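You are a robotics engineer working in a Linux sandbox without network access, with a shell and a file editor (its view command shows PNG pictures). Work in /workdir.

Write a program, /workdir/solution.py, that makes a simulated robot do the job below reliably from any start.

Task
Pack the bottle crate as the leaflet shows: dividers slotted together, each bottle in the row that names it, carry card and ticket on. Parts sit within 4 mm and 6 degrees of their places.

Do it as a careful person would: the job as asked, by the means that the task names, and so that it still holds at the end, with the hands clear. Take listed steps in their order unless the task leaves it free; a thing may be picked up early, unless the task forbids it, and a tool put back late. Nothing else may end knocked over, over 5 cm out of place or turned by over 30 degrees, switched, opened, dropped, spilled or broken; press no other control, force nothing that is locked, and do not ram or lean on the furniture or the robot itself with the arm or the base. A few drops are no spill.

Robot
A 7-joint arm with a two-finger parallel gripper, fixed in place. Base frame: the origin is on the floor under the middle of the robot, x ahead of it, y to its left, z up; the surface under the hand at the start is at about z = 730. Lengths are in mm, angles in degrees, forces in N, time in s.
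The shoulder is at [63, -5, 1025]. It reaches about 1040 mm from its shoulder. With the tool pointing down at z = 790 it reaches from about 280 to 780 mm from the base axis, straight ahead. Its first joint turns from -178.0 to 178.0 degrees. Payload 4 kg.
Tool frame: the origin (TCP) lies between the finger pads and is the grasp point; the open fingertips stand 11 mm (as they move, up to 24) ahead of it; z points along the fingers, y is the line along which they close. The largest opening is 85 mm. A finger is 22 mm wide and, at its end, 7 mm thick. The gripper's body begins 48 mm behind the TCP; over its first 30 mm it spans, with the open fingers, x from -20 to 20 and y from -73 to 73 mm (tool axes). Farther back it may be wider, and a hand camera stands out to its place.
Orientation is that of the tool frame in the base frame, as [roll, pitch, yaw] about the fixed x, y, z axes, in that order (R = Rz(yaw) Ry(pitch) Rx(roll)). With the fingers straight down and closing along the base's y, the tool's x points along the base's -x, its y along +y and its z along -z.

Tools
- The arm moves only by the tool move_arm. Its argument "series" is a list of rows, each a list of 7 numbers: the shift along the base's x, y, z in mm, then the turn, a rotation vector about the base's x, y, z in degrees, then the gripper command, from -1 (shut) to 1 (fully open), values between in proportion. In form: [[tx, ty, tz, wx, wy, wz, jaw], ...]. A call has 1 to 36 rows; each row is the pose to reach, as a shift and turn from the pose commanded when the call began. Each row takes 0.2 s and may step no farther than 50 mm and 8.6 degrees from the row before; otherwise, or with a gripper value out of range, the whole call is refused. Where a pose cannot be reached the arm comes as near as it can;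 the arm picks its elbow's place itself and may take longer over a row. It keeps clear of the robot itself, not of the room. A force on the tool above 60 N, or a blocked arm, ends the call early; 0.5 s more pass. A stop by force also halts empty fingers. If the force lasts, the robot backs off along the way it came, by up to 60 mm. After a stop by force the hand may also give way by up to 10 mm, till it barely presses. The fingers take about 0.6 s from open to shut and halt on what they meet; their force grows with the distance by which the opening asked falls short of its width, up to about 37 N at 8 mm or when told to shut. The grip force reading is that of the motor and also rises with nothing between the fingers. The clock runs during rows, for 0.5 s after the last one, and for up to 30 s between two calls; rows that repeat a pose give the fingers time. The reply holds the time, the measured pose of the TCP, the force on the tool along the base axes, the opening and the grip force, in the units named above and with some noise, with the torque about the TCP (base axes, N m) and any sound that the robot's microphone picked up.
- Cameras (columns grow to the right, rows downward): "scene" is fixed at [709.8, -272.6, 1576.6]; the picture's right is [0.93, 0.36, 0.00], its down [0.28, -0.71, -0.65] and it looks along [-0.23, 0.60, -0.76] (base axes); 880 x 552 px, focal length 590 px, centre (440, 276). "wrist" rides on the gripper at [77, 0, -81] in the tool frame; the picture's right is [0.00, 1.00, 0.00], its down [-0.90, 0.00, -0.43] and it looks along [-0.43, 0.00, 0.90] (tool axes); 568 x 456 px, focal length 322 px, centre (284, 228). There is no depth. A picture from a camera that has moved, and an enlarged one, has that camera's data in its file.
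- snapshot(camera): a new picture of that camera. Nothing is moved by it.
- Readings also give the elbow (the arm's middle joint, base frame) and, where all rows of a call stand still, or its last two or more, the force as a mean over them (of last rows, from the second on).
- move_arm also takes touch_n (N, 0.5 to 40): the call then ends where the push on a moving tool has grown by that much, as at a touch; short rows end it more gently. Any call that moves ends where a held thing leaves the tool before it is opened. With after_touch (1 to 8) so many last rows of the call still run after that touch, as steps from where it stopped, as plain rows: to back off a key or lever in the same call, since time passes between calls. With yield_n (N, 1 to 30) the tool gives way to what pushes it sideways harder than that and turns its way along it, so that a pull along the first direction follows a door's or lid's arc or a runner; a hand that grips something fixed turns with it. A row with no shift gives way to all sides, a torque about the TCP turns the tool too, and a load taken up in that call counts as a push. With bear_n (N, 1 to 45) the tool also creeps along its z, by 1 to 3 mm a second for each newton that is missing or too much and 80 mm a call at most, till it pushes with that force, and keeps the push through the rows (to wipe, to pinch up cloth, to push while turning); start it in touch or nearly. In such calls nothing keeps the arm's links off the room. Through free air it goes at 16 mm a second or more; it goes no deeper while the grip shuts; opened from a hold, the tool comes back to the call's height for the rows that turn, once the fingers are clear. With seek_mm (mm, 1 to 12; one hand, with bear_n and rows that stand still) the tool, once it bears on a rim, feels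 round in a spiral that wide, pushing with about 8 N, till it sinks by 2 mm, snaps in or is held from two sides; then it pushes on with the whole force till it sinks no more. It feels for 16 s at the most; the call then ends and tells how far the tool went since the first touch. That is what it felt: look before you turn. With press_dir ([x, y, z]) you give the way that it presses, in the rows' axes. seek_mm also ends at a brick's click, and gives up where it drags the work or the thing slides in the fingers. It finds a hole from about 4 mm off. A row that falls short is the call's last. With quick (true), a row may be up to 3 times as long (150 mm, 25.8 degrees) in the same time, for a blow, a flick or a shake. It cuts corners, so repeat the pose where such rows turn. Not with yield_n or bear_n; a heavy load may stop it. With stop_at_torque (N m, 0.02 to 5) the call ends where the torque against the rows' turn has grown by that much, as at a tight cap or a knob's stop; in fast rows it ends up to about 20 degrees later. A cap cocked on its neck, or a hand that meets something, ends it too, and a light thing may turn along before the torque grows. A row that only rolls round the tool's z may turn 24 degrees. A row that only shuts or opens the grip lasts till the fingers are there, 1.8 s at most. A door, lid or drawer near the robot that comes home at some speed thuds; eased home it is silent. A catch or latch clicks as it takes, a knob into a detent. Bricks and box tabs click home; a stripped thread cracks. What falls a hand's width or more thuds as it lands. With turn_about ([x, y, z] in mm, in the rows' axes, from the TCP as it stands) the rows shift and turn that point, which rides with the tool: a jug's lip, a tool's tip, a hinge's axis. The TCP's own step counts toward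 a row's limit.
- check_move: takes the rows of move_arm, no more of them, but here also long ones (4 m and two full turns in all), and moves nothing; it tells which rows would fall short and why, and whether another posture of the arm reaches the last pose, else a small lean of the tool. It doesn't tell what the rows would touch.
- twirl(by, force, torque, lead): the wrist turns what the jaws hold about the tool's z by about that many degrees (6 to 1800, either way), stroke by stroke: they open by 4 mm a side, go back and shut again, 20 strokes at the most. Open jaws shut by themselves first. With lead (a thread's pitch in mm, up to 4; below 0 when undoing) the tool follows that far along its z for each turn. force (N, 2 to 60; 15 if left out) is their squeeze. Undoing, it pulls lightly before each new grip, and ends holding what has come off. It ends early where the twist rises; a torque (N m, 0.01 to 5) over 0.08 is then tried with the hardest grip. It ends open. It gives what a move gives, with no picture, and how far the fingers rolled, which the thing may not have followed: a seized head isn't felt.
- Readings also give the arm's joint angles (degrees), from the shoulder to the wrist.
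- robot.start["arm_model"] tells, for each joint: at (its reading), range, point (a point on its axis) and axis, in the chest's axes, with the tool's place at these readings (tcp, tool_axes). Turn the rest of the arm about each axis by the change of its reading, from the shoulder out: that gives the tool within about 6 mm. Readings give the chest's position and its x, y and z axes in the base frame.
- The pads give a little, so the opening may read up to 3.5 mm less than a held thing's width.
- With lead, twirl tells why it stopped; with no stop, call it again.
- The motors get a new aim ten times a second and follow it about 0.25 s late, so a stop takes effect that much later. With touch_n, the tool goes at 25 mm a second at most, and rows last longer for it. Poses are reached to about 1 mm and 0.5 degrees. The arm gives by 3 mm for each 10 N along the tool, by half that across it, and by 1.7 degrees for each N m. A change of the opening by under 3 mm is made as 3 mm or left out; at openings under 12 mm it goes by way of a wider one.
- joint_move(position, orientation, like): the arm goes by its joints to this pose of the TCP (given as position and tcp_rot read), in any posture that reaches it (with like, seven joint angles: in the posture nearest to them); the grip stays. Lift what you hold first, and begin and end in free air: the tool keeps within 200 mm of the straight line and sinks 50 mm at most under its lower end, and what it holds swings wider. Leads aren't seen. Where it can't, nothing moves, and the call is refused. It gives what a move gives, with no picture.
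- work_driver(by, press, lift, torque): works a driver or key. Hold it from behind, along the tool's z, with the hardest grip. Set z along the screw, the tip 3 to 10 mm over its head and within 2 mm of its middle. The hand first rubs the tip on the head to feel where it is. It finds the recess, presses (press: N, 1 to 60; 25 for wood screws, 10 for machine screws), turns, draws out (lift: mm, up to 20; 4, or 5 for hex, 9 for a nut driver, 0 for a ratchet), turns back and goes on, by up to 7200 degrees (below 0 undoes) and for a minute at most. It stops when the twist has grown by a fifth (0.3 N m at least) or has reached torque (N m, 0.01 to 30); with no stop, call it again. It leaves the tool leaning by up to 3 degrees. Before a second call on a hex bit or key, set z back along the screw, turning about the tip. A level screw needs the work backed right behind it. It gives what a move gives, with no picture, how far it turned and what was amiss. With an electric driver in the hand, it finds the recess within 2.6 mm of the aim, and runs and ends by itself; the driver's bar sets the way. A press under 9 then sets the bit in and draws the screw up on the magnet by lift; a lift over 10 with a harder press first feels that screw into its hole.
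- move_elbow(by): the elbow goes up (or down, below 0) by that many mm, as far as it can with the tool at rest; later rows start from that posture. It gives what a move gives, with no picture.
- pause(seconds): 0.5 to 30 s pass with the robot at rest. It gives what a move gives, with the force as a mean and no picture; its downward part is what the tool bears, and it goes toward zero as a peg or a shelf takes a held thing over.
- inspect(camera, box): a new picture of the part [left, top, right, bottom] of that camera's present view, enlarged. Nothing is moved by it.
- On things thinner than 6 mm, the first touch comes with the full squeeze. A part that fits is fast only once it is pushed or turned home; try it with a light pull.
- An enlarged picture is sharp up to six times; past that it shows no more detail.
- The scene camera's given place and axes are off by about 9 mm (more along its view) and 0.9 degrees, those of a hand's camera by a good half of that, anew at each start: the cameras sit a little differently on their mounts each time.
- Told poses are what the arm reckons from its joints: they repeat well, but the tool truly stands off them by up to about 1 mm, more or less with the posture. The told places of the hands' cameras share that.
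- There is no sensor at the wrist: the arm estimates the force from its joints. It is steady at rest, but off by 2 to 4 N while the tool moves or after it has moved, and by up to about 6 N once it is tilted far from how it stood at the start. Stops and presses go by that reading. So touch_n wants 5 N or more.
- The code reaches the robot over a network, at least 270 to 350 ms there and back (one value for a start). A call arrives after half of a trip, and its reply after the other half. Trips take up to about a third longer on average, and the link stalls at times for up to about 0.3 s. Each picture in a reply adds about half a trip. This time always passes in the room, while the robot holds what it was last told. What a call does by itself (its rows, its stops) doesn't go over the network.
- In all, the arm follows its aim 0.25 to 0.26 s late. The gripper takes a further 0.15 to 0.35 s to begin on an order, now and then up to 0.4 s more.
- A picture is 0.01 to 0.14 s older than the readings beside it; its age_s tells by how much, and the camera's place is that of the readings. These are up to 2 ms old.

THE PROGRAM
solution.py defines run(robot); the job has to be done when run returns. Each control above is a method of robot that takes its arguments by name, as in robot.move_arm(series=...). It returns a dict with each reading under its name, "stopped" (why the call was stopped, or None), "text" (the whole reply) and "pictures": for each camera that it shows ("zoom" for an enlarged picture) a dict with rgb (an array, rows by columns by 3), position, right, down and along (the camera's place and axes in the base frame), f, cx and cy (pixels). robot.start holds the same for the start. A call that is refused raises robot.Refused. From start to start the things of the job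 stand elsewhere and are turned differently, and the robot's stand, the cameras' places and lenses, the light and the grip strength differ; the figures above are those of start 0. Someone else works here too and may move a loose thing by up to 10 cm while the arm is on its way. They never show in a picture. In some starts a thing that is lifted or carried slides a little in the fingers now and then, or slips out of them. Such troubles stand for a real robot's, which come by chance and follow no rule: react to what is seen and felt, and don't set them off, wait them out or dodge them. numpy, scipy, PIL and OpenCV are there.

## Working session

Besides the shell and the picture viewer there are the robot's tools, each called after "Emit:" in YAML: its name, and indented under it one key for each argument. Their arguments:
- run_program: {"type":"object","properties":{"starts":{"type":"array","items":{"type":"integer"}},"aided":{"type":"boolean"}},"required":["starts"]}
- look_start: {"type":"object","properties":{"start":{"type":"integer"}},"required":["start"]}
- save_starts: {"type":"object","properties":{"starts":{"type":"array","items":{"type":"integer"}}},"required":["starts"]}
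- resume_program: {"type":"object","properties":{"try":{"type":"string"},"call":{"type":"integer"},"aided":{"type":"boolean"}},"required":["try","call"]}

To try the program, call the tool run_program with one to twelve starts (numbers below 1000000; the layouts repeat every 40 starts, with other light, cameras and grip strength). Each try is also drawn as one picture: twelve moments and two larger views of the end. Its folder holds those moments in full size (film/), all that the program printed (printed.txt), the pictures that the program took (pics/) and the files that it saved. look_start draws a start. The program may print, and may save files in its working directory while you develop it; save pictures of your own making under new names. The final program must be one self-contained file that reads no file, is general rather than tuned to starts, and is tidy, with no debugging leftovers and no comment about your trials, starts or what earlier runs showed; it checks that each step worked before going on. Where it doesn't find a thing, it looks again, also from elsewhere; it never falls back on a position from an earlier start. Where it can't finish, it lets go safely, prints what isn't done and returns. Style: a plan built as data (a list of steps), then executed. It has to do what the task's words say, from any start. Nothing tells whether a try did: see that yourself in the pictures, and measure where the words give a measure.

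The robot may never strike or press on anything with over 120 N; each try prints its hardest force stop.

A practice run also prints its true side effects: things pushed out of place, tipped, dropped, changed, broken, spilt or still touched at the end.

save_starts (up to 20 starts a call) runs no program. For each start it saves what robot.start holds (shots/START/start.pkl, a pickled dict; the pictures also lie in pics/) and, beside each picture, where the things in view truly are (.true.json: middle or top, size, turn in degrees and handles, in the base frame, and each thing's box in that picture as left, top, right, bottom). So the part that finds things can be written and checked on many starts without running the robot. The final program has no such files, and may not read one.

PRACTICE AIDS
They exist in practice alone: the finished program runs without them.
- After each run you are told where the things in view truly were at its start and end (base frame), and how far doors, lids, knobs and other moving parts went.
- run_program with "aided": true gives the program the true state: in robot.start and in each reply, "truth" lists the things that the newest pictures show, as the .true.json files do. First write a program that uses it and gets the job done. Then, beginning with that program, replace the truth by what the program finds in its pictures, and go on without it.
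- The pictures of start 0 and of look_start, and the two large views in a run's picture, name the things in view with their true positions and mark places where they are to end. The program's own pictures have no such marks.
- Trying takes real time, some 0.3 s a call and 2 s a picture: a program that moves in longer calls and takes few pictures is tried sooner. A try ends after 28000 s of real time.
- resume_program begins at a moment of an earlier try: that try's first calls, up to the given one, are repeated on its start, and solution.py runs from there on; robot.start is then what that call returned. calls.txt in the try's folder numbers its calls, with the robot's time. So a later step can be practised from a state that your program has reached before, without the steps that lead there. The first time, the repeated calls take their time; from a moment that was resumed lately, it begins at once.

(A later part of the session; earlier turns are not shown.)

Emit:
run_program:
  starts: [214,204,215,217,202,243,200,216,212,206,218,213]
  aided: true

```text
start 214: the program ran to its end; ended at 845 s after 377 calls; force stops 0; side effects: none; picture: runs/044_start214/film.png
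truly, at the start (base frame, mm): bottle crate middle [441.0, 57.0, 780.0], turned -80.0 degrees; short divider middle [286.0, 402.0, 767.0], turned -92.0 degrees; short divider middle [320.0, 400.0, 767.0], turned -92.0 degrees; short divider middle [354.0, 399.0, 767.0], turned -92.0 degrees; long divider middle [386.0, 353.0, 767.0], turned -92.0 degrees; long divider middle [420.0, 351.0, 767.0], turned -92.0 degrees; carry card middle [526.0, 347.0, 765.0], turned -92.0 degrees; round ticket middle [314.0, 260.0, 756.0], turned -92.0 degrees; small olive oil bottle middle [485.0, -265.0, 792.0], turned 169.0 degrees; small olive oil bottle middle [325.0, -350.0, 792.0], turned -16.0 degrees; small olive oil bottle middle [565.0, -180.0, 792.0], turned -117.0 degrees; small vinegar bottle middle [405.0, -265.0, 792.0], turned 58.0 degrees; small vinegar bottle middle [325.0, -180.0, 792.0], turned -90.0 degrees; small vinegar bottle middle [565.0, -350.0, 792.0], turned -43.0 degrees; small date syrup bottle middle [405.0, -350.0, 792.0], turned 95.0 degrees; small date syrup bottle middle [485.0, -350.0, 792.0], turned -154.0 degrees
truly, at the end (base frame, mm): bottle crate middle [442.0, 57.0, 780.0], turned -80.0 degrees; short divider middle [438.0, 108.0, 769.0], turned -170.0 degrees; carry card middle [446.0, 58.0, 861.0], turned -80.0 degrees; round ticket middle [362.0, 43.0, 756.0], turned -80.0 degrees; small olive oil bottle middle [434.0, 132.0, 794.0], turned -91.0 degrees; small olive oil bottle middle [484.0, 140.0, 794.0], turned 84.0 degrees; small olive oil bottle middle [386.0, 122.0, 794.0], turned -17.0 degrees; small vinegar bottle middle [443.0, 82.0, 794.0], turned 158.0 degrees; small vinegar bottle middle [493.0, 90.0, 794.0], turned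 10.0 degrees; small vinegar bottle middle [394.0, 73.0, 794.0], turned 57.0 degrees; small date syrup bottle middle [501.0, 42.0, 794.0], turned 135.0 degrees; small date syrup bottle middle [452.0, 33.0, 794.0], turned -114.0 degrees; small date syrup bottle middle [402.0, 25.0, 794.0], turned -55.0 degrees; small rose water bottle middle [460.0, -16.0, 794.0], turned 46.0 degrees; small rose water bottle middle [509.0, -7.0, 794.0], turned -13.0 degrees; small rose water bottle middle [411.0, -24.0, 794.0], turned 142.0 degrees
The crate is packed.

start 204: the program ran to its end; ended at 817 s after 374 calls; force stops 0; side effects: none; picture: runs/044_start204/film.png
truly, at the start (base frame, mm): bottle crate middle [449.0, 7.0, 780.0], turned -87.0 degrees; short divider middle [275.0, 400.0, 767.0], turned -90.0 degrees; short divider middle [309.0, 401.0, 767.0], turned -90.0 degrees; short divider middle [343.0, 401.0, 767.0], turned -90.0 degrees; long divider middle [377.0, 356.0, 767.0], turned -90.0 degrees; long divider middle [411.0, 356.0, 767.0], turned -90.0 degrees; carry card middle [517.0, 357.0, 765.0], turned -90.0 degrees; round ticket middle [310.0, 261.0, 756.0], turned -90.0 degrees; small olive oil bottle middle [485.0, -265.0, 792.0], turned 169.0 degrees; small olive oil bottle middle [325.0, -350.0, 792.0], turned -16.0 degrees; small olive oil bottle middle [565.0, -180.0, 792.0], turned -117.0 degrees; small vinegar bottle middle [405.0, -265.0, 792.0], turned 58.0 degrees; small vinegar bottle middle [325.0, -180.0, 792.0], turned -90.0 degrees; small vinegar bottle middle [565.0, -350.0, 792.0], turned -43.0 degrees; small date syrup bottle middle [405.0, -350.0, 792.0], turned 95.0 degrees; small date syrup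 bottle middle [485.0, -350.0, 792.0], turned -154.0 degrees
truly, at the end (base frame, mm): bottle crate middle [449.0, 7.0, 780.0], turned -87.0 degrees; short divider middle [454.0, 8.0, 769.0], turned -177.0 degrees; short divider middle [452.0, 57.0, 769.0], turned -178.0 degrees; short divider middle [456.0, -42.0, 769.0], turned -177.0 degrees; carry card middle [454.0, 8.0, 861.0], turned -87.0 degrees; round ticket middle [368.0, 4.0, 756.0], turned -88.0 degrees; small olive oil bottle middle [450.0, 82.0, 794.0], turned -99.0 degrees; small olive oil bottle middle [500.0, 84.0, 794.0], turned 77.0 degrees; small olive oil bottle middle [401.0, 80.0, 794.0], turned -24.0 degrees; small vinegar bottle middle [452.0, 32.0, 794.0], turned 150.0 degrees; small vinegar bottle middle [502.0, 33.0, 794.0], turned 3.0 degrees; small vinegar bottle middle [404.0, 31.0, 794.0], turned 50.0 degrees; small date syrup bottle middle [506.0, -15.0, 794.0], turned 128.0 degrees; small date syrup bottle middle [455.0, -18.0, 794.0], turned -122.0 degrees; small date syrup bottle middle [405.0, -19.0, 794.0], turned -62.0 degrees; small rose water bottle middle [457.0, -68.0, 794.0], turned 38.0 degrees
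The crate is packed.

start 215: the program ran to its end; ended at 1032 s after 477 calls; force stops 0; side effects: none; picture: runs/044_start215/film.png
truly, at the start (base frame, mm): bottle crate middle [430.0, -23.0, 780.0], turned -83.0 degrees; short divider middle [274.0, 378.0, 767.0], turned -91.0 degrees; short divider middle [308.0, 377.0, 767.0], turned -91.0 degrees; short divider middle [342.0, 377.0, 767.0], turned -91.0 degrees; long divider middle [376.0, 331.0, 767.0], turned -91.0 degrees; long divider middle [410.0, 331.0, 767.0], turned -91.0 degrees; carry card middle [516.0, 329.0, 765.0], turned -91.0 degrees; round ticket middle [306.0, 237.0, 756.0], turned -91.0 degrees; small olive oil bottle middle [485.0, -315.0, 792.0], turned 169.0 degrees; small olive oil bottle middle [325.0, -400.0, 792.0], turned -16.0 degrees; small olive oil bottle middle [565.0, -230.0, 792.0], turned -117.0 degrees; small vinegar bottle middle [405.0, -315.0, 792.0], turned 58.0 degrees; small vinegar bottle middle [325.0, -230.0, 792.0], turned -90.0 degrees; small vinegar bottle middle [565.0, -400.0, 792.0], turned -43.0 degrees; small date syrup bottle middle [405.0, -400.0, 792.0], turned 95.0 degrees; small date syrup bottle middle [485.0, -400.0, 792.0], turned -154.0 degrees
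truly, at the end (base frame, mm): bottle crate middle [430.0, -23.0, 780.0], turned -83.0 degrees; carry card middle [435.0, -22.0, 861.0], turned -83.0 degrees; round ticket middle [349.0, -33.0, 756.0], turned 97.0 degrees; small olive oil bottle middle [426.0, 51.0, 794.0], turned -94.0 degrees; small olive oil bottle middle [476.0, 58.0, 794.0], turned 81.0 degrees; small olive oil bottle middle [377.0, 46.0, 794.0], turned -20.0 degrees; small vinegar bottle middle [432.0, 1.0, 794.0], turned 90.0 degrees; small vinegar bottle middle [481.0, 9.0, 794.0], turned -50.0 degrees; small vinegar bottle middle [382.0, -3.0, 794.0], turned -6.0 degrees; small date syrup bottle middle [487.0, -41.0, 794.0], turned 131.0 degrees; small date syrup bottle middle [437.0, -47.0, 794.0], turned -132.0 degrees; small date syrup bottle middle [388.0, -53.0, 794.0], turned -57.0 degrees; small rose water bottle middle [443.0, -97.0, 794.0], turned 28.0 degrees; small rose water bottle middle [494.0, -91.0, 794.0], turned -16.0 degrees; small rose water bottle middle [395.0, -103.0, 794.0], turned 139.0 degrees; bottle crate leaflet middle [772.0, -30.0, 863.0], turned -102.0 degrees
ticket: it misses the pocket
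The crate is packed.

start 217: the program ran to its end; ended at 799 s after 357 calls; force stops 0; side effects: none; picture: runs/044_start217/film.png
truly, at the start (base frame, mm): bottle crate middle [456.0, 120.0, 780.0], turned -82.0 degrees; short divider middle [277.0, 470.0, 767.0], turned -89.0 degrees; short divider middle [311.0, 471.0, 767.0], turned -89.0 degrees; short divider middle [345.0, 472.0, 767.0], turned -89.0 degrees; long divider middle [380.0, 428.0, 767.0], turned -89.0 degrees; long divider middle [414.0, 429.0, 767.0], turned -89.0 degrees; carry card middle [520.0, 431.0, 765.0], turned -89.0 degrees; round ticket middle [314.0, 331.0, 756.0], turned -89.0 degrees; small olive oil bottle middle [485.0, -165.0, 792.0], turned 169.0 degrees; small olive oil bottle middle [325.0, -250.0, 792.0], turned -16.0 degrees; small olive oil bottle middle [565.0, -80.0, 792.0], turned -117.0 degrees; small vinegar bottle middle [405.0, -165.0, 792.0], turned 58.0 degrees; small vinegar bottle middle [325.0, -80.0, 792.0], turned -90.0 degrees; small vinegar bottle middle [565.0, -250.0, 792.0], turned -43.0 degrees; small date syrup bottle middle [405.0, -250.0, 792.0], turned 95.0 degrees; small date syrup bottle middle [485.0, -250.0, 792.0], turned -154.0 degrees
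truly, at the end (base frame, mm): bottle crate middle [456.0, 120.0, 780.0], turned -82.0 degrees; short divider middle [461.0, 120.0, 769.0], turned -172.0 degrees; short divider middle [454.0, 170.0, 769.0], turned -172.0 degrees; short divider middle [468.0, 72.0, 769.0], turned -172.0 degrees; long divider middle [486.0, 124.0, 769.0], turned -82.0 degrees; long divider middle [437.0, 117.0, 769.0], turned -82.0 degrees; carry card middle [464.0, 120.0, 861.0], turned -82.0 degrees; round ticket middle [376.0, 108.0, 756.0], turned 99.0 degrees; small olive oil bottle middle [450.0, 194.0, 794.0], turned -93.0 degrees; small olive oil bottle middle [501.0, 202.0, 794.0], turned 83.0 degrees; small olive oil bottle middle [401.0, 188.0, 794.0], turned -19.0 degrees; small vinegar bottle middle [457.0, 145.0, 794.0], turned 156.0 degrees; small vinegar bottle middle [506.0, 151.0, 794.0], turned 8.0 degrees; small vinegar bottle middle [409.0, 138.0, 794.0], turned 55.0 degrees; small date syrup bottle middle [515.0, 103.0, 794.0], turned -167.0 degrees; small date syrup bottle middle [465.0, 96.0, 794.0], turned -56.0 degrees
The crate is packed.

start 202: the program ran to its end; ended at 787 s after 355 calls; force stops 0; side effects: none; picture: runs/044_start202/film.png
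truly, at the start (base frame, mm): bottle crate middle [325.0, 360.0, 780.0], turned -50.0 degrees; short divider middle [-19.0, 485.0, 767.0], turned -47.0 degrees; short divider middle [5.0, 508.0, 767.0], turned -47.0 degrees; short divider middle [30.0, 531.0, 767.0], turned -47.0 degrees; long divider middle [86.0, 521.0, 767.0], turned -47.0 degrees; long divider middle [111.0, 545.0, 767.0], turned -47.0 degrees; carry card middle [188.0, 617.0, 765.0], turned -47.0 degrees; round ticket middle [101.0, 406.0, 756.0], turned -47.0 degrees; small olive oil bottle middle [601.0, 156.0, 792.0], turned -146.0 degrees; small olive oil bottle middle [548.0, -18.0, 792.0], turned 29.0 degrees; small olive oil bottle middle [598.0, 272.0, 792.0], turned -72.0 degrees; small vinegar bottle middle [544.0, 99.0, 792.0], turned 103.0 degrees; small vinegar bottle middle [428.0, 103.0, 792.0], turned -45.0 degrees; small vinegar bottle middle [718.0, 152.0, 792.0], turned 2.0 degrees; small date syrup bottle middle [605.0, 39.0, 792.0], turned 140.0 degrees; small date syrup bottle middle [661.0, 95.0, 792.0], turned -109.0 degrees
truly, at the end (base frame, mm): bottle crate middle [324.0, 360.0, 780.0], turned -50.0 degrees; short divider middle [327.0, 363.0, 769.0], turned -140.0 degrees; short divider middle [294.0, 401.0, 769.0], turned -140.0 degrees; short divider middle [360.0, 325.0, 769.0], turned -140.0 degrees; long divider middle [308.0, 347.0, 769.0], turned -50.0 degrees; carry card middle [327.0, 364.0, 861.0], turned -49.0 degrees; round ticket middle [262.0, 307.0, 756.0], turned -50.0 degrees; small olive oil bottle middle [279.0, 421.0, 794.0], turned -46.0 degrees; small olive oil bottle middle [317.0, 452.0, 794.0], turned 160.0 degrees; small olive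 oil bottle middle [241.0, 387.0, 794.0], turned 29.0 degrees; small vinegar bottle middle [310.0, 382.0, 794.0], turned -141.0 degrees; small vinegar bottle middle [349.0, 414.0, 794.0], turned 55.0 degrees; small vinegar bottle middle [273.0, 350.0, 794.0], turned 118.0 degrees; small date syrup bottle middle [381.0, 377.0, 794.0], turned -104.0 degrees; small date syrup bottle middle [343.0, 343.0, 794.0], turned 6.0 degrees; small date syrup bottle middle [305.0, 312.0, 794.0], turned 66.0 degrees
The crate is packed.

start 243: the program ran to its end; ended at 802 s after 368 calls; force stops 0; side effects: none; picture: runs/044_start243/film.png
truly, at the start (base frame, mm): bottle crate middle [399.0, 315.0, 780.0], turned -52.0 degrees; short divider middle [4.0, 457.0, 767.0], turned -44.0 degrees; short divider middle [28.0, 481.0, 767.0], turned -44.0 degrees; short divider middle [51.0, 506.0, 767.0], turned -44.0 degrees; long divider middle [107.0, 499.0, 767.0], turned -44.0 degrees; long divider middle [131.0, 524.0, 767.0], turned -44.0 degrees; carry card middle [204.0, 600.0, 765.0], turned -44.0 degrees; round ticket middle [128.0, 384.0, 756.0], turned -44.0 degrees; small olive oil bottle middle [636.0, 120.0, 792.0], turned -146.0 degrees; small olive oil bottle middle [583.0, -53.0, 792.0], turned 29.0 degrees; small olive oil bottle middle [633.0, 237.0, 792.0], turned -72.0 degrees; small vinegar bottle middle [580.0, 64.0, 792.0], turned 103.0 degrees; small vinegar bottle middle [463.0, 67.0, 792.0], turned -45.0 degrees; small vinegar bottle middle [753.0, 117.0, 792.0], turned 2.0 degrees; small date syrup bottle middle [640.0, 4.0, 792.0], turned 140.0 degrees; small date syrup bottle middle [697.0, 60.0, 792.0], turned -109.0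 degrees
truly, at the end (base frame, mm): bottle crate middle [399.0, 315.0, 780.0], turned -52.0 degrees; short divider middle [403.0, 317.0, 769.0], turned -142.0 degrees; short divider middle [371.0, 356.0, 769.0], turned -142.0 degrees; short divider middle [433.0, 278.0, 769.0], turned -142.0 degrees; long divider middle [422.0, 333.0, 769.0], turned -52.0 degrees; long divider middle [383.0, 302.0, 769.0], turned -52.0 degrees; carry card middle [402.0, 317.0, 861.0], turned -52.0 degrees; round ticket middle [334.0, 265.0, 756.0], turned 128.0 degrees; small olive oil bottle middle [356.0, 377.0, 794.0], turned -33.0 degrees; small olive oil bottle middle [395.0, 407.0, 794.0], turned 157.0 degrees; small olive oil bottle middle [317.0, 345.0, 794.0], turned 26.0 degrees; small vinegar bottle middle [386.0, 337.0, 794.0], turned -144.0 degrees; small vinegar bottle middle [348.0, 306.0, 794.0], turned 115.0 degrees; small date syrup bottle middle [457.0, 327.0, 794.0], turned -107.0 degrees; small date syrup bottle middle [418.0, 298.0, 794.0], turned 4.0 degrees; small date syrup bottle middle [379.0, 267.0, 794.0], turned 63.0 degrees
The crate is packed.

start 200: the program ran to its end; ended at 770 s after 356 calls; force stops 0; side effects: none; picture: runs/044_start200/film.png
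truly, at the start (base frame, mm): bottle crate middle [455.0, 392.0, 780.0], turned -57.0 degrees; short divider middle [108.0, 518.0, 767.0], turned -45.0 degrees; short divider middle [132.0, 542.0, 767.0], turned -45.0 degrees; short divider middle [156.0, 566.0, 767.0], turned -45.0 degrees; long divider middle [212.0, 559.0, 767.0], turned -45.0 degrees; long divider middle [236.0, 583.0, 767.0], turned -45.0 degrees; carry card middle [311.0, 658.0, 765.0], turned -45.0 degrees; round ticket middle [231.0, 443.0, 756.0], turned -45.0 degrees; small olive oil bottle middle [707.0, 191.0, 792.0], turned -146.0 degrees; small olive oil bottle middle [654.0, 18.0, 792.0], turned 29.0 degrees; small olive oil bottle middle [703.0, 308.0, 792.0], turned -72.0 degrees; small vinegar bottle middle [650.0, 135.0, 792.0], turned 103.0 degrees; small vinegar bottle middle [534.0, 138.0, 792.0], turned -45.0 degrees; small vinegar bottle middle [824.0, 188.0, 792.0], turned 2.0 degrees; small date syrup bottle middle [711.0, 75.0, 792.0], turned 140.0 degrees; small date syrup bottle middle [767.0, 131.0, 792.0], turned -109.0 degrees
truly, at the end (base frame, mm): bottle crate middle [454.0, 392.0, 780.0], turned -57.0 degrees; short divider middle [458.0, 394.0, 769.0], turned -148.0 degrees; short divider middle [431.0, 436.0, 769.0], turned -147.0 degrees; short divider middle [485.0, 352.0, 769.0], turned -147.0 degrees; long divider middle [480.0, 408.0, 769.0], turned -57.0 degrees; long divider middle [437.0, 381.0, 769.0], turned -57.0 degrees; carry card middle [459.0, 393.0, 861.0], turned -58.0 degrees; round ticket middle [386.0, 349.0, 756.0], turned -57.0 degrees; small olive oil bottle middle [418.0, 456.0, 794.0], turned -53.0 degrees; small olive oil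 bottle middle [460.0, 484.0, 794.0], turned 137.0 degrees; small olive oil bottle middle [377.0, 429.0, 794.0], turned 20.0 degrees; small vinegar bottle middle [444.0, 414.0, 794.0], turned -150.0 degrees; small vinegar bottle middle [403.0, 387.0, 794.0], turned 109.0 degrees; small date syrup bottle middle [514.0, 399.0, 794.0], turned -113.0 degrees; small date syrup bottle middle [471.0, 372.0, 794.0], turned -2.0 degrees; small date syrup bottle middle [430.0, 345.0, 794.0], turned 57.0 degrees
The crate is packed.

start 216: the program ran to its end; ended at 810 s after 361 calls; force stops 0; side effects: none; picture: runs/044_start216/film.png
truly, at the start (base frame, mm): bottle crate middle [346.0, 383.0, 780.0], turned -41.0 degrees; short divider middle [-65.0, 525.0, 767.0], turned -46.0 degrees; short divider middle [-40.0, 548.0, 767.0], turned -46.0 degrees; short divider middle [-16.0, 572.0, 767.0], turned -46.0 degrees; long divider middle [40.0, 563.0, 767.0], turned -46.0 degrees; long divider middle [64.0, 587.0, 767.0], turned -46.0 degrees; carry card middle [141.0, 660.0, 765.0], turned -46.0 degrees; round ticket middle [57.0, 448.0, 756.0], turned -46.0 degrees; small olive oil bottle middle [566.0, 191.0, 792.0], turned -146.0 degrees; small olive oil bottle middle [513.0, 18.0, 792.0], turned 29.0 degrees; small olive oil bottle middle [562.0, 308.0, 792.0], turned -72.0 degrees; small vinegar bottle middle [509.0, 134.0, 792.0], turned 103.0 degrees; small vinegar bottle middle [392.0, 138.0, 792.0], turned -45.0 degrees; small vinegar bottle middle [682.0, 187.0, 792.0], turned 2.0 degrees; small date syrup bottle middle [569.0, 74.0, 792.0], turned 140.0 degrees; small date syrup bottle middle [626.0, 131.0, 792.0], turned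 -109.0 degrees
truly, at the end (base frame, mm): bottle crate middle [346.0, 384.0, 780.0], turned -41.0 degrees; short divider middle [349.0, 387.0, 769.0], turned -130.0 degrees; short divider middle [311.0, 420.0, 769.0], turned -130.0 degrees; short divider middle [387.0, 355.0, 769.0], turned -130.0 degrees; long divider middle [365.0, 406.0, 769.0], turned -41.0 degrees; long divider middle [333.0, 368.0, 769.0], turned -40.0 degrees; carry card middle [349.0, 387.0, 861.0], turned -40.0 degrees; round ticket middle [294.0, 321.0, 756.0], turned -40.0 degrees; small olive oil bottle middle [291.0, 435.0, 794.0], turned -37.0 degrees; small olive oil bottle middle [324.0, 473.0, 794.0], turned 153.0 degrees; small olive oil bottle middle [259.0, 398.0, 794.0], turned 23.0 degrees; small vinegar bottle middle [330.0, 403.0, 794.0], turned -145.0 degrees; small vinegar bottle middle [362.0, 442.0, 794.0], turned 62.0 degrees; small vinegar bottle middle [298.0, 366.0, 794.0], turned 111.0 degrees; small date syrup bottle middle [400.0, 408.0, 794.0], turned -96.0 degrees; small date syrup bottle middle [368.0, 371.0, 794.0], turned 15.0 degrees
The crate is packed.

start 212: the program ran to its end; ended at 799 s after 359 calls; force stops 0; side effects: none; picture: runs/044_start212/film.png
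truly, at the start (base frame, mm): bottle crate middle [410.0, 385.0, 780.0], turned -45.0 degrees; short divider middle [42.0, 489.0, 767.0], turned -43.0 degrees; short divider middle [65.0, 514.0, 767.0], turned -43.0 degrees; short divider middle [89.0, 539.0, 767.0], turned -43.0 degrees; long divider middle [145.0, 532.0, 767.0], turned -43.0 degrees; long divider middle [168.0, 557.0, 767.0], turned -43.0 degrees; carry card middle [241.0, 634.0, 765.0], turned -43.0 degrees; round ticket middle [167.0, 418.0, 756.0], turned -43.0 degrees; small olive oil bottle middle [636.0, 191.0, 792.0], turned -146.0 degrees; small olive oil bottle middle [583.0, 18.0, 792.0], turned 29.0 degrees; small olive oil bottle middle [633.0, 308.0, 792.0], turned -72.0 degrees; small vinegar bottle middle [580.0, 134.0, 792.0], turned 103.0 degrees; small vinegar bottle middle [463.0, 138.0, 792.0], turned -45.0 degrees; small vinegar bottle middle [753.0, 187.0, 792.0], turned 2.0 degrees; small date syrup bottle middle [640.0, 74.0, 792.0], turned 140.0 degrees; small date syrup bottle middle [697.0, 131.0, 792.0], turned -109.0 degrees
truly, at the end (base frame, mm): bottle crate middle [410.0, 385.0, 780.0], turned -45.0 degrees; short divider middle [413.0, 389.0, 769.0], turned -135.0 degrees; short divider middle [378.0, 424.0, 769.0], turned -135.0 degrees; short divider middle [449.0, 353.0, 769.0], turned -135.0 degrees; long divider middle [431.0, 407.0, 769.0], turned -45.0 degrees; long divider middle [396.0, 371.0, 769.0], turned -45.0 degrees; carry card middle [413.0, 389.0, 861.0], turned -45.0 degrees; round ticket middle [353.0, 327.0, 756.0], turned -45.0 degrees; small olive oil bottle middle [360.0, 441.0, 794.0], turned -41.0 degrees; small olive oil bottle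 middle [396.0, 475.0, 794.0], turned 149.0 degrees; small olive oil bottle middle [325.0, 405.0, 794.0], turned 33.0 degrees; small vinegar bottle middle [395.0, 405.0, 794.0], turned -137.0 degrees; small vinegar bottle middle [362.0, 370.0, 794.0], turned 107.0 degrees; small date syrup bottle middle [466.0, 408.0, 794.0], turned 95.0 degrees; small date syrup bottle middle [430.0, 373.0, 794.0], turned -154.0 degrees; small date syrup bottle middle [396.0, 336.0, 794.0], turned -94.0 degrees
The crate is packed.

start 206: the program ran to its end; ended at 780 s after 356 calls; force stops 0; side effects: none; picture: runs/044_start206/film.png
truly, at the start (base frame, mm): bottle crate middle [456.0, 325.0, 780.0], turned -40.0 degrees; short divider middle [82.0, 466.0, 767.0], turned -46.0 degrees; short divider middle [106.0, 490.0, 767.0], turned -46.0 degrees; short divider middle [131.0, 513.0, 767.0], turned -46.0 degrees; long divider middle [187.0, 504.0, 767.0], turned -46.0 degrees; long divider middle [211.0, 528.0, 767.0], turned -46.0 degrees; carry card middle [288.0, 601.0, 765.0], turned -46.0 degrees; round ticket middle [203.0, 389.0, 756.0], turned -46.0 degrees; small olive oil bottle middle [672.0, 156.0, 792.0], turned -146.0 degrees; small olive oil bottle middle [619.0, -17.0, 792.0], turned 29.0 degrees; small olive oil bottle middle [668.0, 273.0, 792.0], turned -72.0 degrees; small vinegar bottle middle [615.0, 99.0, 792.0], turned 103.0 degrees; small vinegar bottle middle [498.0, 103.0, 792.0], turned -45.0 degrees; small vinegar bottle middle [788.0, 152.0, 792.0], turned 2.0 degrees; small date syrup bottle middle [675.0, 39.0, 792.0], turned 140.0 degrees; small date syrup bottle middle [732.0, 96.0, 792.0], turned -109.0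 degrees
truly, at the end (base frame, mm): bottle crate middle [456.0, 326.0, 780.0], turned -40.0 degrees; short divider middle [459.0, 330.0, 769.0], turned -130.0 degrees; short divider middle [421.0, 361.0, 769.0], turned -130.0 degrees; short divider middle [496.0, 297.0, 769.0], turned -130.0 degrees; long divider middle [475.0, 348.0, 769.0], turned -40.0 degrees; long divider middle [443.0, 310.0, 769.0], turned -40.0 degrees; carry card middle [459.0, 330.0, 861.0], turned -40.0 degrees; round ticket middle [404.0, 263.0, 756.0], turned -40.0 degrees; small olive oil bottle middle [402.0, 377.0, 794.0], turned 174.0 degrees; small olive oil bottle middle [434.0, 416.0, 794.0], turned 79.0 degrees; small olive oil bottle middle [369.0, 340.0, 794.0], turned -112.0 degrees; small vinegar bottle middle [441.0, 345.0, 794.0], turned 63.0 degrees; small vinegar bottle middle [472.0, 384.0, 794.0], turned -85.0 degrees; small vinegar bottle middle [407.0, 308.0, 794.0], turned -38.0 degrees; small date syrup bottle middle [478.0, 314.0, 794.0], turned -149.0 degrees; small date syrup bottle middle [446.0, 275.0, 794.0], turned -75.0 degrees
The crate is packed.

start 218: the program ran to its end; ended at 884 s after 315 calls; force stops 0; side effects: none; picture: runs/044_start218/film.png
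truly, at the start (base frame, mm): bottle crate middle [448.0, 399.0, 780.0], turned -54.0 degrees; short divider middle [78.0, 535.0, 767.0], turned -43.0 degrees; short divider middle [101.0, 560.0, 767.0], turned -43.0 degrees; short divider middle [124.0, 585.0, 767.0], turned -43.0 degrees; long divider middle [180.0, 579.0, 767.0], turned -43.0 degrees; long divider middle [204.0, 604.0, 767.0], turned -43.0 degrees; carry card middle [276.0, 681.0, 765.0], turned -43.0 degrees; round ticket middle [203.0, 464.0, 756.0], turned -43.0 degrees; small olive oil bottle middle [672.0, 227.0, 792.0], turned -146.0 degrees; small olive oil bottle middle [619.0, 53.0, 792.0], turned 29.0 degrees; small olive oil bottle middle [668.0, 343.0, 792.0], turned -72.0 degrees; small vinegar bottle middle [615.0, 170.0, 792.0], turned 103.0 degrees; small vinegar bottle middle [498.0, 173.0, 792.0], turned -45.0 degrees; small vinegar bottle middle [788.0, 223.0, 792.0], turned 2.0 degrees; small date syrup bottle middle [675.0, 110.0, 792.0], turned 140.0 degrees; small date syrup bottle middle [732.0, 166.0, 792.0], turned -109.0 degrees
truly, at the end (base frame, mm): bottle crate middle [361.0, 457.0, 787.0], turned -44.0 degrees; short divider middle [78.0, 536.0, 767.0], turned -43.0 degrees; short divider middle [101.0, 560.0, 767.0], turned -43.0 degrees; short divider middle [124.0, 585.0, 767.0], turned -43.0 degrees; long divider middle [177.0, 582.0, 767.0], turned -43.0 degrees; long divider middle [203.0, 605.0, 767.0], turned -43.0 degrees; carry card middle [276.0, 681.0, 765.0], turned -43.0 degrees; round ticket middle [203.0, 465.0, 756.0], turned -43.0 degrees; small olive oil bottle middle [672.0, 227.0, 792.0], turned -146.0 degrees; small olive oil bottle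 middle [619.0, 53.0, 792.0], turned 29.0 degrees; small olive oil bottle middle [668.0, 343.0, 792.0], turned -72.0 degrees; small vinegar bottle middle [615.0, 170.0, 792.0], turned 103.0 degrees; small vinegar bottle middle [498.0, 173.0, 792.0], turned -45.0 degrees; small vinegar bottle middle [788.0, 223.0, 792.0], turned 2.0 degrees; small date syrup bottle middle [675.0, 110.0, 792.0], turned 140.0 degrees; small date syrup bottle middle [732.0, 166.0, 792.0], turned -109.0 degrees
long divider: the crate is not where it was seen
long divider: it is not where it was seen
long divider: the arm fell short of a pose
long divider: the arm fell short of a pose
long divider: it is not where it was seen
long divider: it is not where it was seen
Giving up: it is not where it was seen. Not done: long divider, long divider, short divider, short divider, short divider, olive oil, olive oil, olive oil, vinegar, vinegar, vinegar, date syrup, date syrup, date syrup, rose water, rose water, rose water, carry card, ticket.

start 213: the program ran to its end; ended at 856 s after 390 calls; force stops 0; side effects: none; picture: runs/044_start213/film.png
truly, at the start (base frame, mm): bottle crate middle [343.0, 345.0, 780.0], turned -32.0 degrees; short divider middle [2.0, 483.0, 767.0], turned -45.0 degrees; short divider middle [26.0, 507.0, 767.0], turned -45.0 degrees; short divider middle [50.0, 531.0, 767.0], turned -45.0 degrees; long divider middle [106.0, 523.0, 767.0], turned -45.0 degrees; long divider middle [130.0, 547.0, 767.0], turned -45.0 degrees; carry card middle [205.0, 622.0, 765.0], turned -45.0 degrees; round ticket middle [125.0, 408.0, 756.0], turned -45.0 degrees; small olive oil bottle middle [601.0, 156.0, 792.0], turned -146.0 degrees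; small olive oil bottle middle [548.0, -17.0, 792.0], turned 29.0 degrees; small olive oil bottle middle [597.0, 272.0, 792.0], turned -72.0 degrees; small vinegar bottle middle [544.0, 99.0, 792.0], turned 103.0 degrees; small vinegar bottle middle [428.0, 103.0, 792.0], turned -45.0 degrees; small vinegar bottle middle [718.0, 152.0, 792.0], turned 2.0 degrees; small date syrup bottle middle [605.0, 39.0, 792.0], turned 140.0 degrees; small date syrup bottle middle [661.0, 96.0, 792.0], turned -109.0 degrees
truly, at the end (base frame, mm): bottle crate middle [343.0, 345.0, 780.0], turned -32.0 degrees; short divider middle [345.0, 349.0, 769.0], turned -123.0 degrees; short divider middle [303.0, 376.0, 769.0], turned -122.0 degrees; short divider middle [387.0, 323.0, 769.0], turned -122.0 degrees; long divider middle [359.0, 370.0, 769.0], turned -32.0 degrees; long divider middle [332.0, 328.0, 769.0], turned -32.0 degrees; carry card middle [345.0, 349.0, 861.0], turned -32.0 degrees; round ticket middle [299.0, 276.0, 756.0], turned 148.0 degrees; small olive oil bottle middle [283.0, 389.0, 794.0], turned -29.0 degrees; small olive oil bottle middle [309.0, 431.0, 794.0], turned 177.0 degrees; small olive oil bottle middle [256.0, 347.0, 794.0], turned 46.0 degrees; small vinegar bottle middle [324.0, 363.0, 794.0], turned 71.0 degrees; small vinegar bottle middle [351.0, 405.0, 794.0], turned -78.0 degrees; small vinegar bottle middle [298.0, 321.0, 794.0], turned -28.0 degrees; small date syrup bottle middle [393.0, 377.0, 794.0], turned 108.0 degrees; small date syrup bottle middle [366.0, 336.0, 794.0], turned -137.0 degrees
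rose water: stopped in row 6: the held thing left the tool; the commanded pose is now the measured one
The crate is packed.
```

```bash
cd /workdir && cut -c1-330 runs/044_start218/log.txt | head -90; ls runs/044_start218 runs/044_start218/film; cat runs/044_start218/printed.txt | tail -5
```

```text
[26 46s] calib 1 [  3.5   1.4 -13.4] [-0.11, 0.66, 0.49] truth[-1.1  0.2  0. ] yaw 0.3 tilt 0
[26 46s] calib 2 [  3.6   1.2 -13.4] [-0.15, 0.64, 0.5] truth[-1.1  0.2  0. ] yaw 0.3 tilt 0
[29 56s] tints oliv:101/0.58 vine:8/0.77 date:46/0.84 rose:-10/0.37
[29 56s] tints oliv:104/0.52 rose:-10/0.35 rose:-11/0.36 vine:5/0.76 rose:-10/0.39 vine:6/0.74 date:46/0.84 oliv:106/0.57 oliv:105/0.56 date:45/0.80 date:46/0.83 vine:6/0.75
[35 97s] stock crate(451,403) olive(668,344) rose (555,231) rose (612,288) vineg(498,174) rose (559,114) vineg(615,170) date (675,110) olive(619,54) olive(672,227) date (732,167) date (729,284) vineg(789,224) carry(276,682) long (203,604) long (180,580) short(124,586) short(100,561) short(77,536) ticke(202,465)
[35 97s] long divider lean 0 strain 0 joints [ 65.  41. -22.  60.   4.  80.  81.]
[39 129s]    take long divider sup 0.92 e 0.82 n 211 d [ 0.3 -0.2  0. ] [ 0.   0.  -0.1] truth[-0.8  0.5  0. ] yaw 0.3 tilt 0
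[39 129s]    rival 0.82
[41 131s]    take long divider sup 1.00 e 1.00 n 98 d [0.1 0.1 0. ] [0.  0.  0.1] truth[-1.   0.4  0. ] yaw 0.2 tilt 0
[42 134s]    feel short 0.2 [-0.8 -1.3  0.6] 17.6
[45 140s]    picked [ 74.  44. -10.  62.   7.  74.  54.] 2.9
[47 143s]    check_crate crate sup 0.98 e 0.96 n 379 d [-0.1  0.2  0. ] [ 0.  0. -0.] truth[ 1.2 -0.3  0. ] yaw 0.4 tilt 0
[49 149s]    stop: stopped in row 8: the force on the tool changed by as much as was asked; the commanded pos [ 0.6 -1.7 -4.3] 2.9
[49 149s]    feel short 85.8 [ 0.6 -1.7 -4.3] 2.9
[52 152s]    check_crate crate sup 0.41 e 0.24 n 383 d [-3.8 -1.5  0. ] [0.  0.  0.3] truth[ 4.   3.1 49. ] yaw 0.0 tilt 3
[60 165s]    check_crate crate sup 0.45 e 0.37 n 372 d [-4.4  4.9  0. ] [ 0.   0.  -0.1] truth[ 2.4 -2.9 38. ] yaw 0.5 tilt 4
[68 179s]    check_crate crate sup 0.97 e 0.97 n 380 d [-0.  -0.1  0. ] [0. 0. 0.] truth[ 1.2 -0.6  0. ] yaw 0.2 tilt 0
[70 184s]    stop: stopped in row 8: the force on the tool changed by as much as was asked; the commanded pos [ 1.  -0.4 -1.5] 2.9
[70 184s]    feel short 85.8 [ 1.  -0.4 -1.5] 2.9
[73 187s]    check_crate crate sup 0.42 e 0.38 n 369 d [-1.8  5.1  0. ] [ 0.   0.  -0.6] truth[-0.6 -3.8 49. ] yaw 0.8 tilt 3
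[81 201s]    check_crate crate sup 0.40 e 0.37 n 369 d [-5.3  5.4  0. ] [0.  0.  0.1] truth[ 1.4 -2.8 40. ] yaw 0.1 tilt 4
[89 215s]    check_crate crate sup 0.94 e 0.89 n 375 d [ 0.2 -0.1  0. ] [0. 0. 0.] truth[ 0.7 -0.3  0. ] yaw 0.3 tilt 0
[91 220s]    stop: stopped in row 8: the force on the tool changed by as much as was asked; the commanded pos [ 0.4 -1.9 -3.7] 2.9
[91 220s]    feel short 84.1 [ 0.4 -1.9 -3.7] 2.9
[94 223s]    check_crate crate sup 0.95 e 0.92 n 363 d [-3.   0.3  0. ] [ 0.   0.  -0.2] truth[ 1.  -0.9  0. ] yaw -0.4 tilt 0
[102 237s]    check_crate crate sup 0.97 e 0.98 n 380 d [ 0.1 -0.   0. ] [ 0.  0. -0.] truth[ 0.9 -1.   0. ] yaw -0.4 tilt 0
[104 242s]    stop: stopped in row 8: the force on the tool changed by as much as was asked; the commanded pos [-1.6 -1.2 -3.8] 2.9
[104 242s]    feel short 83.2 [-1.6 -1.2 -3.8] 2.9
[107 245s]    check_crate crate sup 0.48 e 0.35 n 380 d [-4.4  0.2  0. ] [0.  0.  0.1] truth[ 4.5 -0.6 52. ] yaw -0.5 tilt 3
[115 259s]    check_crate crate sup 0.45 e 0.40 n 360 d [-6.   3.4  0. ] [0.  0.  0.3] truth[ 4.5 -4.  46. ] yaw 0.3 tilt 3
[123 273s]    check_crate crate sup 0.24 e 0.12 n 358 d [-5.6  1.6  0. ] [0.  0.  0.4] 
[129 283s] !! long divider: the crate is not where it was seen
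[132 294s]    stop: stopped in row 13: the force on the tool changed by as much as was asked; the commanded po [ 0.  -1.2  0.2] 2.9
[132 294s]    feel short 28.1 [ 0.  -1.2  0.2] 2.9
[136 303s]    stop: stopped in row 12: the force on the tool changed by as much as was asked; the commanded po [ 0.2 -0.4  0.7] 2.9
[136 303s]    feel short 40.2 [ 0.2 -0.4  0.7] 2.9
[140 312s]    stop: stopped in row 12: the force on the tool changed by as much as was asked; the commanded po [-0.5 -0.5 -0.1] 2.9
[140 312s]    feel short 42.4 [-0.5 -0.5 -0.1] 2.9
[144 322s]    stop: stopped in row 14: the force on the tool changed by as much as was asked; the commanded po [-1.5 -0.5  0.8] 2.9
[144 322s]    feel short 24.8 [-1.5 -0.5  0.8] 2.9
[146 326s]    let go [ 71.  46. -15.  65.  11.  70.  52.]
[162 347s]    check_crate crate sup 0.00 e 0.00 n 0 d [-0.  0.  0.] [0. 0. 0.] truth[2.9 0.8 0. ] yaw 0.1 tilt 4
[169 366s]    shown_in_place long divider sup 0.30 e 0.30 n 207 d [0. 0. 0.] [ 0.   0.  -1.1] 
[169 366s] tints oliv:106/0.57 vine:6/0.77 vine:6/0.75 rose:-11/0.38 date:46/0.81 rose:-10/0.39 date:46/0.84 oliv:105/0.56 oliv:105/0.54 vine:6/0.76 date:46/0.83 rose:-11/0.38
[175 399s] stock crate(361,460) olive(619,54) vineg(499,173) vineg(615,170) rose (555,231) date (732,167) rose (559,113) date (675,110) olive(672,227) olive(668,344) vineg(788,224) date (728,284) rose (612,287) long (555,657) long (537,281) short(124,586) short(77,536) short(100,561) ticke(203,466)
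[175 399s] long divider lean 10 strain 17 joints [ 48.  49. -62.  64.  33.  84.  63.]
[180 432s]    take long divider sup 0.49 e 0.43 n 217 d [-1.2 -2.8  0. ] [0. 0. 0.] 
[180 432s]    take long divider sup 0.56 e 0.36 n 192 d [-13.5  -4.    0. ] [-0.   0.  -0.8] 
[180 432s]    take long divider sup 0.44 e 0.47 n 210 d [ 7.4 -2.8  0. ] [ 0. -0. -0.] 
[180 432s]    take long divider sup 0.58 e 0.50 n 192 d [-4.4 -0.1 -6.6] [-0.   2.1 -0. ] 
[180 432s] !! long divider: it is not where it was seen
[197 464s]    check_crate crate sup 0.00 e 0.00 n 0 d [-0.  0.  0.] [0. 0. 0.] truth[3.  0.6 0. ] yaw 0.2 tilt 4
[204 482s]    shown_in_place long divider sup 0.27 e 0.33 n 209 d [-0.  -1.3  0. ] [ 0.   0.  -0.5] 
[204 482s] tints oliv:106/0.57 rose:-10/0.38 vine:6/0.76 vine:6/0.73 date:46/0.80 rose:-10/0.39 date:46/0.84 oliv:105/0.55 vine:6/0.75 oliv:105/0.53 date:46/0.83 rose:-11/0.38
[210 517s] stock crate(363,463) olive(619,54) rose (555,231) vineg(499,173) vineg(616,170) date (732,167) rose (559,114) date (676,110) olive(672,227) vineg(789,224) olive(669,344) date (729,283) rose (612,287) long (684,542) short(124,586) short(100,561) short(77,536) ticke(202,466)
[210 517s] long divider lean 25 strain 123 joints [ 43.  56. -81.  69.  47.  89.  53.]
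[212 548s]    TEXT , 0.2] width: 17.9 grasp_force: 0.1 joint angles: [57.3, 76.1, -24.2, 3.1, 47.3, 97.1, -78.4] elbow: [285.0, 340.0, 1128.1] out of reach, approached as far as the arm can: row 5 (row 5: joint 4 at its end (1 is at the shoulder); short by 6.0 mm and 2.0 degrees) joints allow a turn about the tool's z of: [90.0,
[215 562s]    TEXT .08] width: 17.9 grasp_force: 0.1 joint angles: [54.0, 73.0, 21.1, 2.6, 0.6, 101.6, -80.0] elbow: [301.0, 323.2, 1146.0] out of reach, approached as far as the arm can: row 15 (row 15: joint 4 at its end (1 is at the shoulder); short by 14.0 mm and 3.0 degrees) joints allow a turn about the tool's z of: [90.0,
[215 562s] !! long divider: the arm fell short of a pose
[232 590s]    check_crate crate sup 0.00 e 0.00 n 0 d [0. 0. 0.] [ 0.  0. -0.] truth[2.9 0.7 0. ] yaw 0.1 tilt 4
[239 608s]    shown_in_place long divider sup 0.35 e 0.33 n 208 d [-0.  -0.1  0. ] [ 0.   0.  -1.2] 
[239 608s] tints oliv:106/0.57 vine:6/0.76 rose:-11/0.38 vine:6/0.75 rose:-10/0.39 date:46/0.81 date:46/0.83 oliv:105/0.56 vine:6/0.75 oliv:105/0.54 date:46/0.83 rose:-11/0.38
[245 642s] stock crate(361,460) olive(619,54) vineg(499,173) rose (555,231) vineg(615,170) rose (559,114) date (732,167) date (676,110) olive(672,227) vineg(789,224) olive(669,344) date (729,283) rose (612,287) long (555,657) short(123,586) short(100,561) short(77,536) ticke(203,466)
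[245 642s] long divider lean 5 strain 118 joints [ 50.  53. -69.  61.  40.  87.  60.]
[246 667s]    TEXT -0.03] width: 17.9 grasp_force: 0.1 joint angles: [56.7, 73.9, -55.0, 1.7, 48.0, 104.6, 87.7] elbow: [288.0, 331.9, 1147.2] out of reach, approached as far as the arm can: row 9 (row 9: joint 4 at its end (1 is at the shoulder); short by 5.0 mm and 0.0 degrees) joints allow a turn about the tool's z of: [260.0
[249 680s]    TEXT 06] width: 17.9 grasp_force: 0.1 joint angles: [48.8, 70.9, -12.3, 1.9, 8.0, 105.8, 71.9] elbow: [325.9, 295.0, 1163.9] out of reach, approached as far as the arm can: row 13 (row 13: joint 4 at its end (1 is at the shoulder); short by 29.0 mm and 6.0 degrees) joints allow a turn about the tool's z of: [240.0,
[249 680s] !! long divider: the arm fell short of a pose
[265 703s]    check_crate crate sup 0.00 e 0.00 n 0 d [-0.  0.  0.] [0. 0. 0.] truth[2.8 0.8 0. ] yaw 0.1 tilt 4
[272 723s]    shown_in_place long divider sup 0.25 e 0.26 n 211 d [-0.  -1.8  0. ] [0.  0.  1.5] 
[272 723s] tints rose:-11/0.39 oliv:106/0.56 vine:6/0.76 vine:5/0.75 rose:-11/0.39 date:46/0.80 date:46/0.83 oliv:106/0.56 oliv:105/0.54 vine:6/0.76 date:46/0.84 rose:-11/0.38
[278 754s] stock crate(363,463) rose (555,231) olive(619,54) vineg(499,173) vineg(615,170) rose (559,114) date (732,167) date (676,110) olive(672,227) olive(668,344) vineg(788,224) date (728,283) rose (612,287) long (637,591) long (537,281) short(123,586) short(100,561) short(77,536) ticke(203,466)
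[278 754s] long divider lean 10 strain 0 joints [ 51.  51. -65.  62.  36.  86.  62.]
[282 780s]    take long divider sup 0.37 e 0.16 n 202 d [2.9 4.1 0. ] [ 0.   0.  -0.2] 
[282 780s] !! long divider: it is not where it was seen
[298 806s]    check_crate crate sup 0.00 e 0.00 n 0 d [0. 0. 0.] [0. 0. 0.] truth[3.  0.8 0. ] yaw 0.2 tilt 4
[305 825s]    shown_in_place long divider sup 0.33 e 0.33 n 208 d [-0.  -2.9  0. ] [ 0.   0.  -0.1] 
[305 825s] tints oliv:106/0.57 vine:5/0.77 rose:-10/0.38 date:45/0.80 vine:6/0.76 rose:-10/0.39 date:45/0.84 oliv:105/0.56 vine:6/0.75 oliv:105/0.54 date:46/0.83 rose:-11/0.38
[311 857s] stock crate(363,463) olive(619,54) vineg(499,173) rose (555,231) date (732,167) vineg(615,170) rose (559,114) date (676,110) olive(672,227) vineg(788,224) olive(668,344) date (728,284) rose (612,287) long (537,282) long (555,657) short(100,561) short(77,536) short(124,586) ticke(203,466)
[311 857s] long divider lean 10 strain 0 joints [ 44.  58. -83.  64.  50.  92.  53.]
[315 884s]    take long divider sup 0.36 e 0.17 n 201 d [1.8 3.9 0. ] [ 0.   0.  -0.3] 
[315 884s] !! long divider: it is not where it was seen
[315 884s] !! Giving up: it is not where it was seen. Not done: long divider, long divider, short divider, short divider, short divider, olive oil, olive oil, olive oil, vinegar, vinegar, vinegar, date syrup, date syrup, date syrup, rose water, rose water, rose water, carry card, ticket.
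[315 884s] end cpu 290 lowest elbow 1128.1
runs/044_start218:
calls.txt
data.pkl
film
film.png
log.txt
pics
printed.txt
solution.py

runs/044_start218/film:
00_0s.png
01_23s.png
02_56s.png
03_134s.png
04_172s.png
05_220s.png
06_273s.png
07_341s.png
08_449s.png
09_575s.png
10_712s.png
11_884s.png
long divider: the arm fell short of a pose
long divider: the arm fell short of a pose
long divider: it is not where it was seen
long divider: it is not where it was seen
Giving up: it is not where it was seen. Not done: long divider, long divider, short divider, short divider, short divider, olive oil, olive oil, olive oil, vinegar, vinegar, vinegar, date syrup, date syrup, date syrup, rose water, rose water, rose water, carry card, ticket.
```

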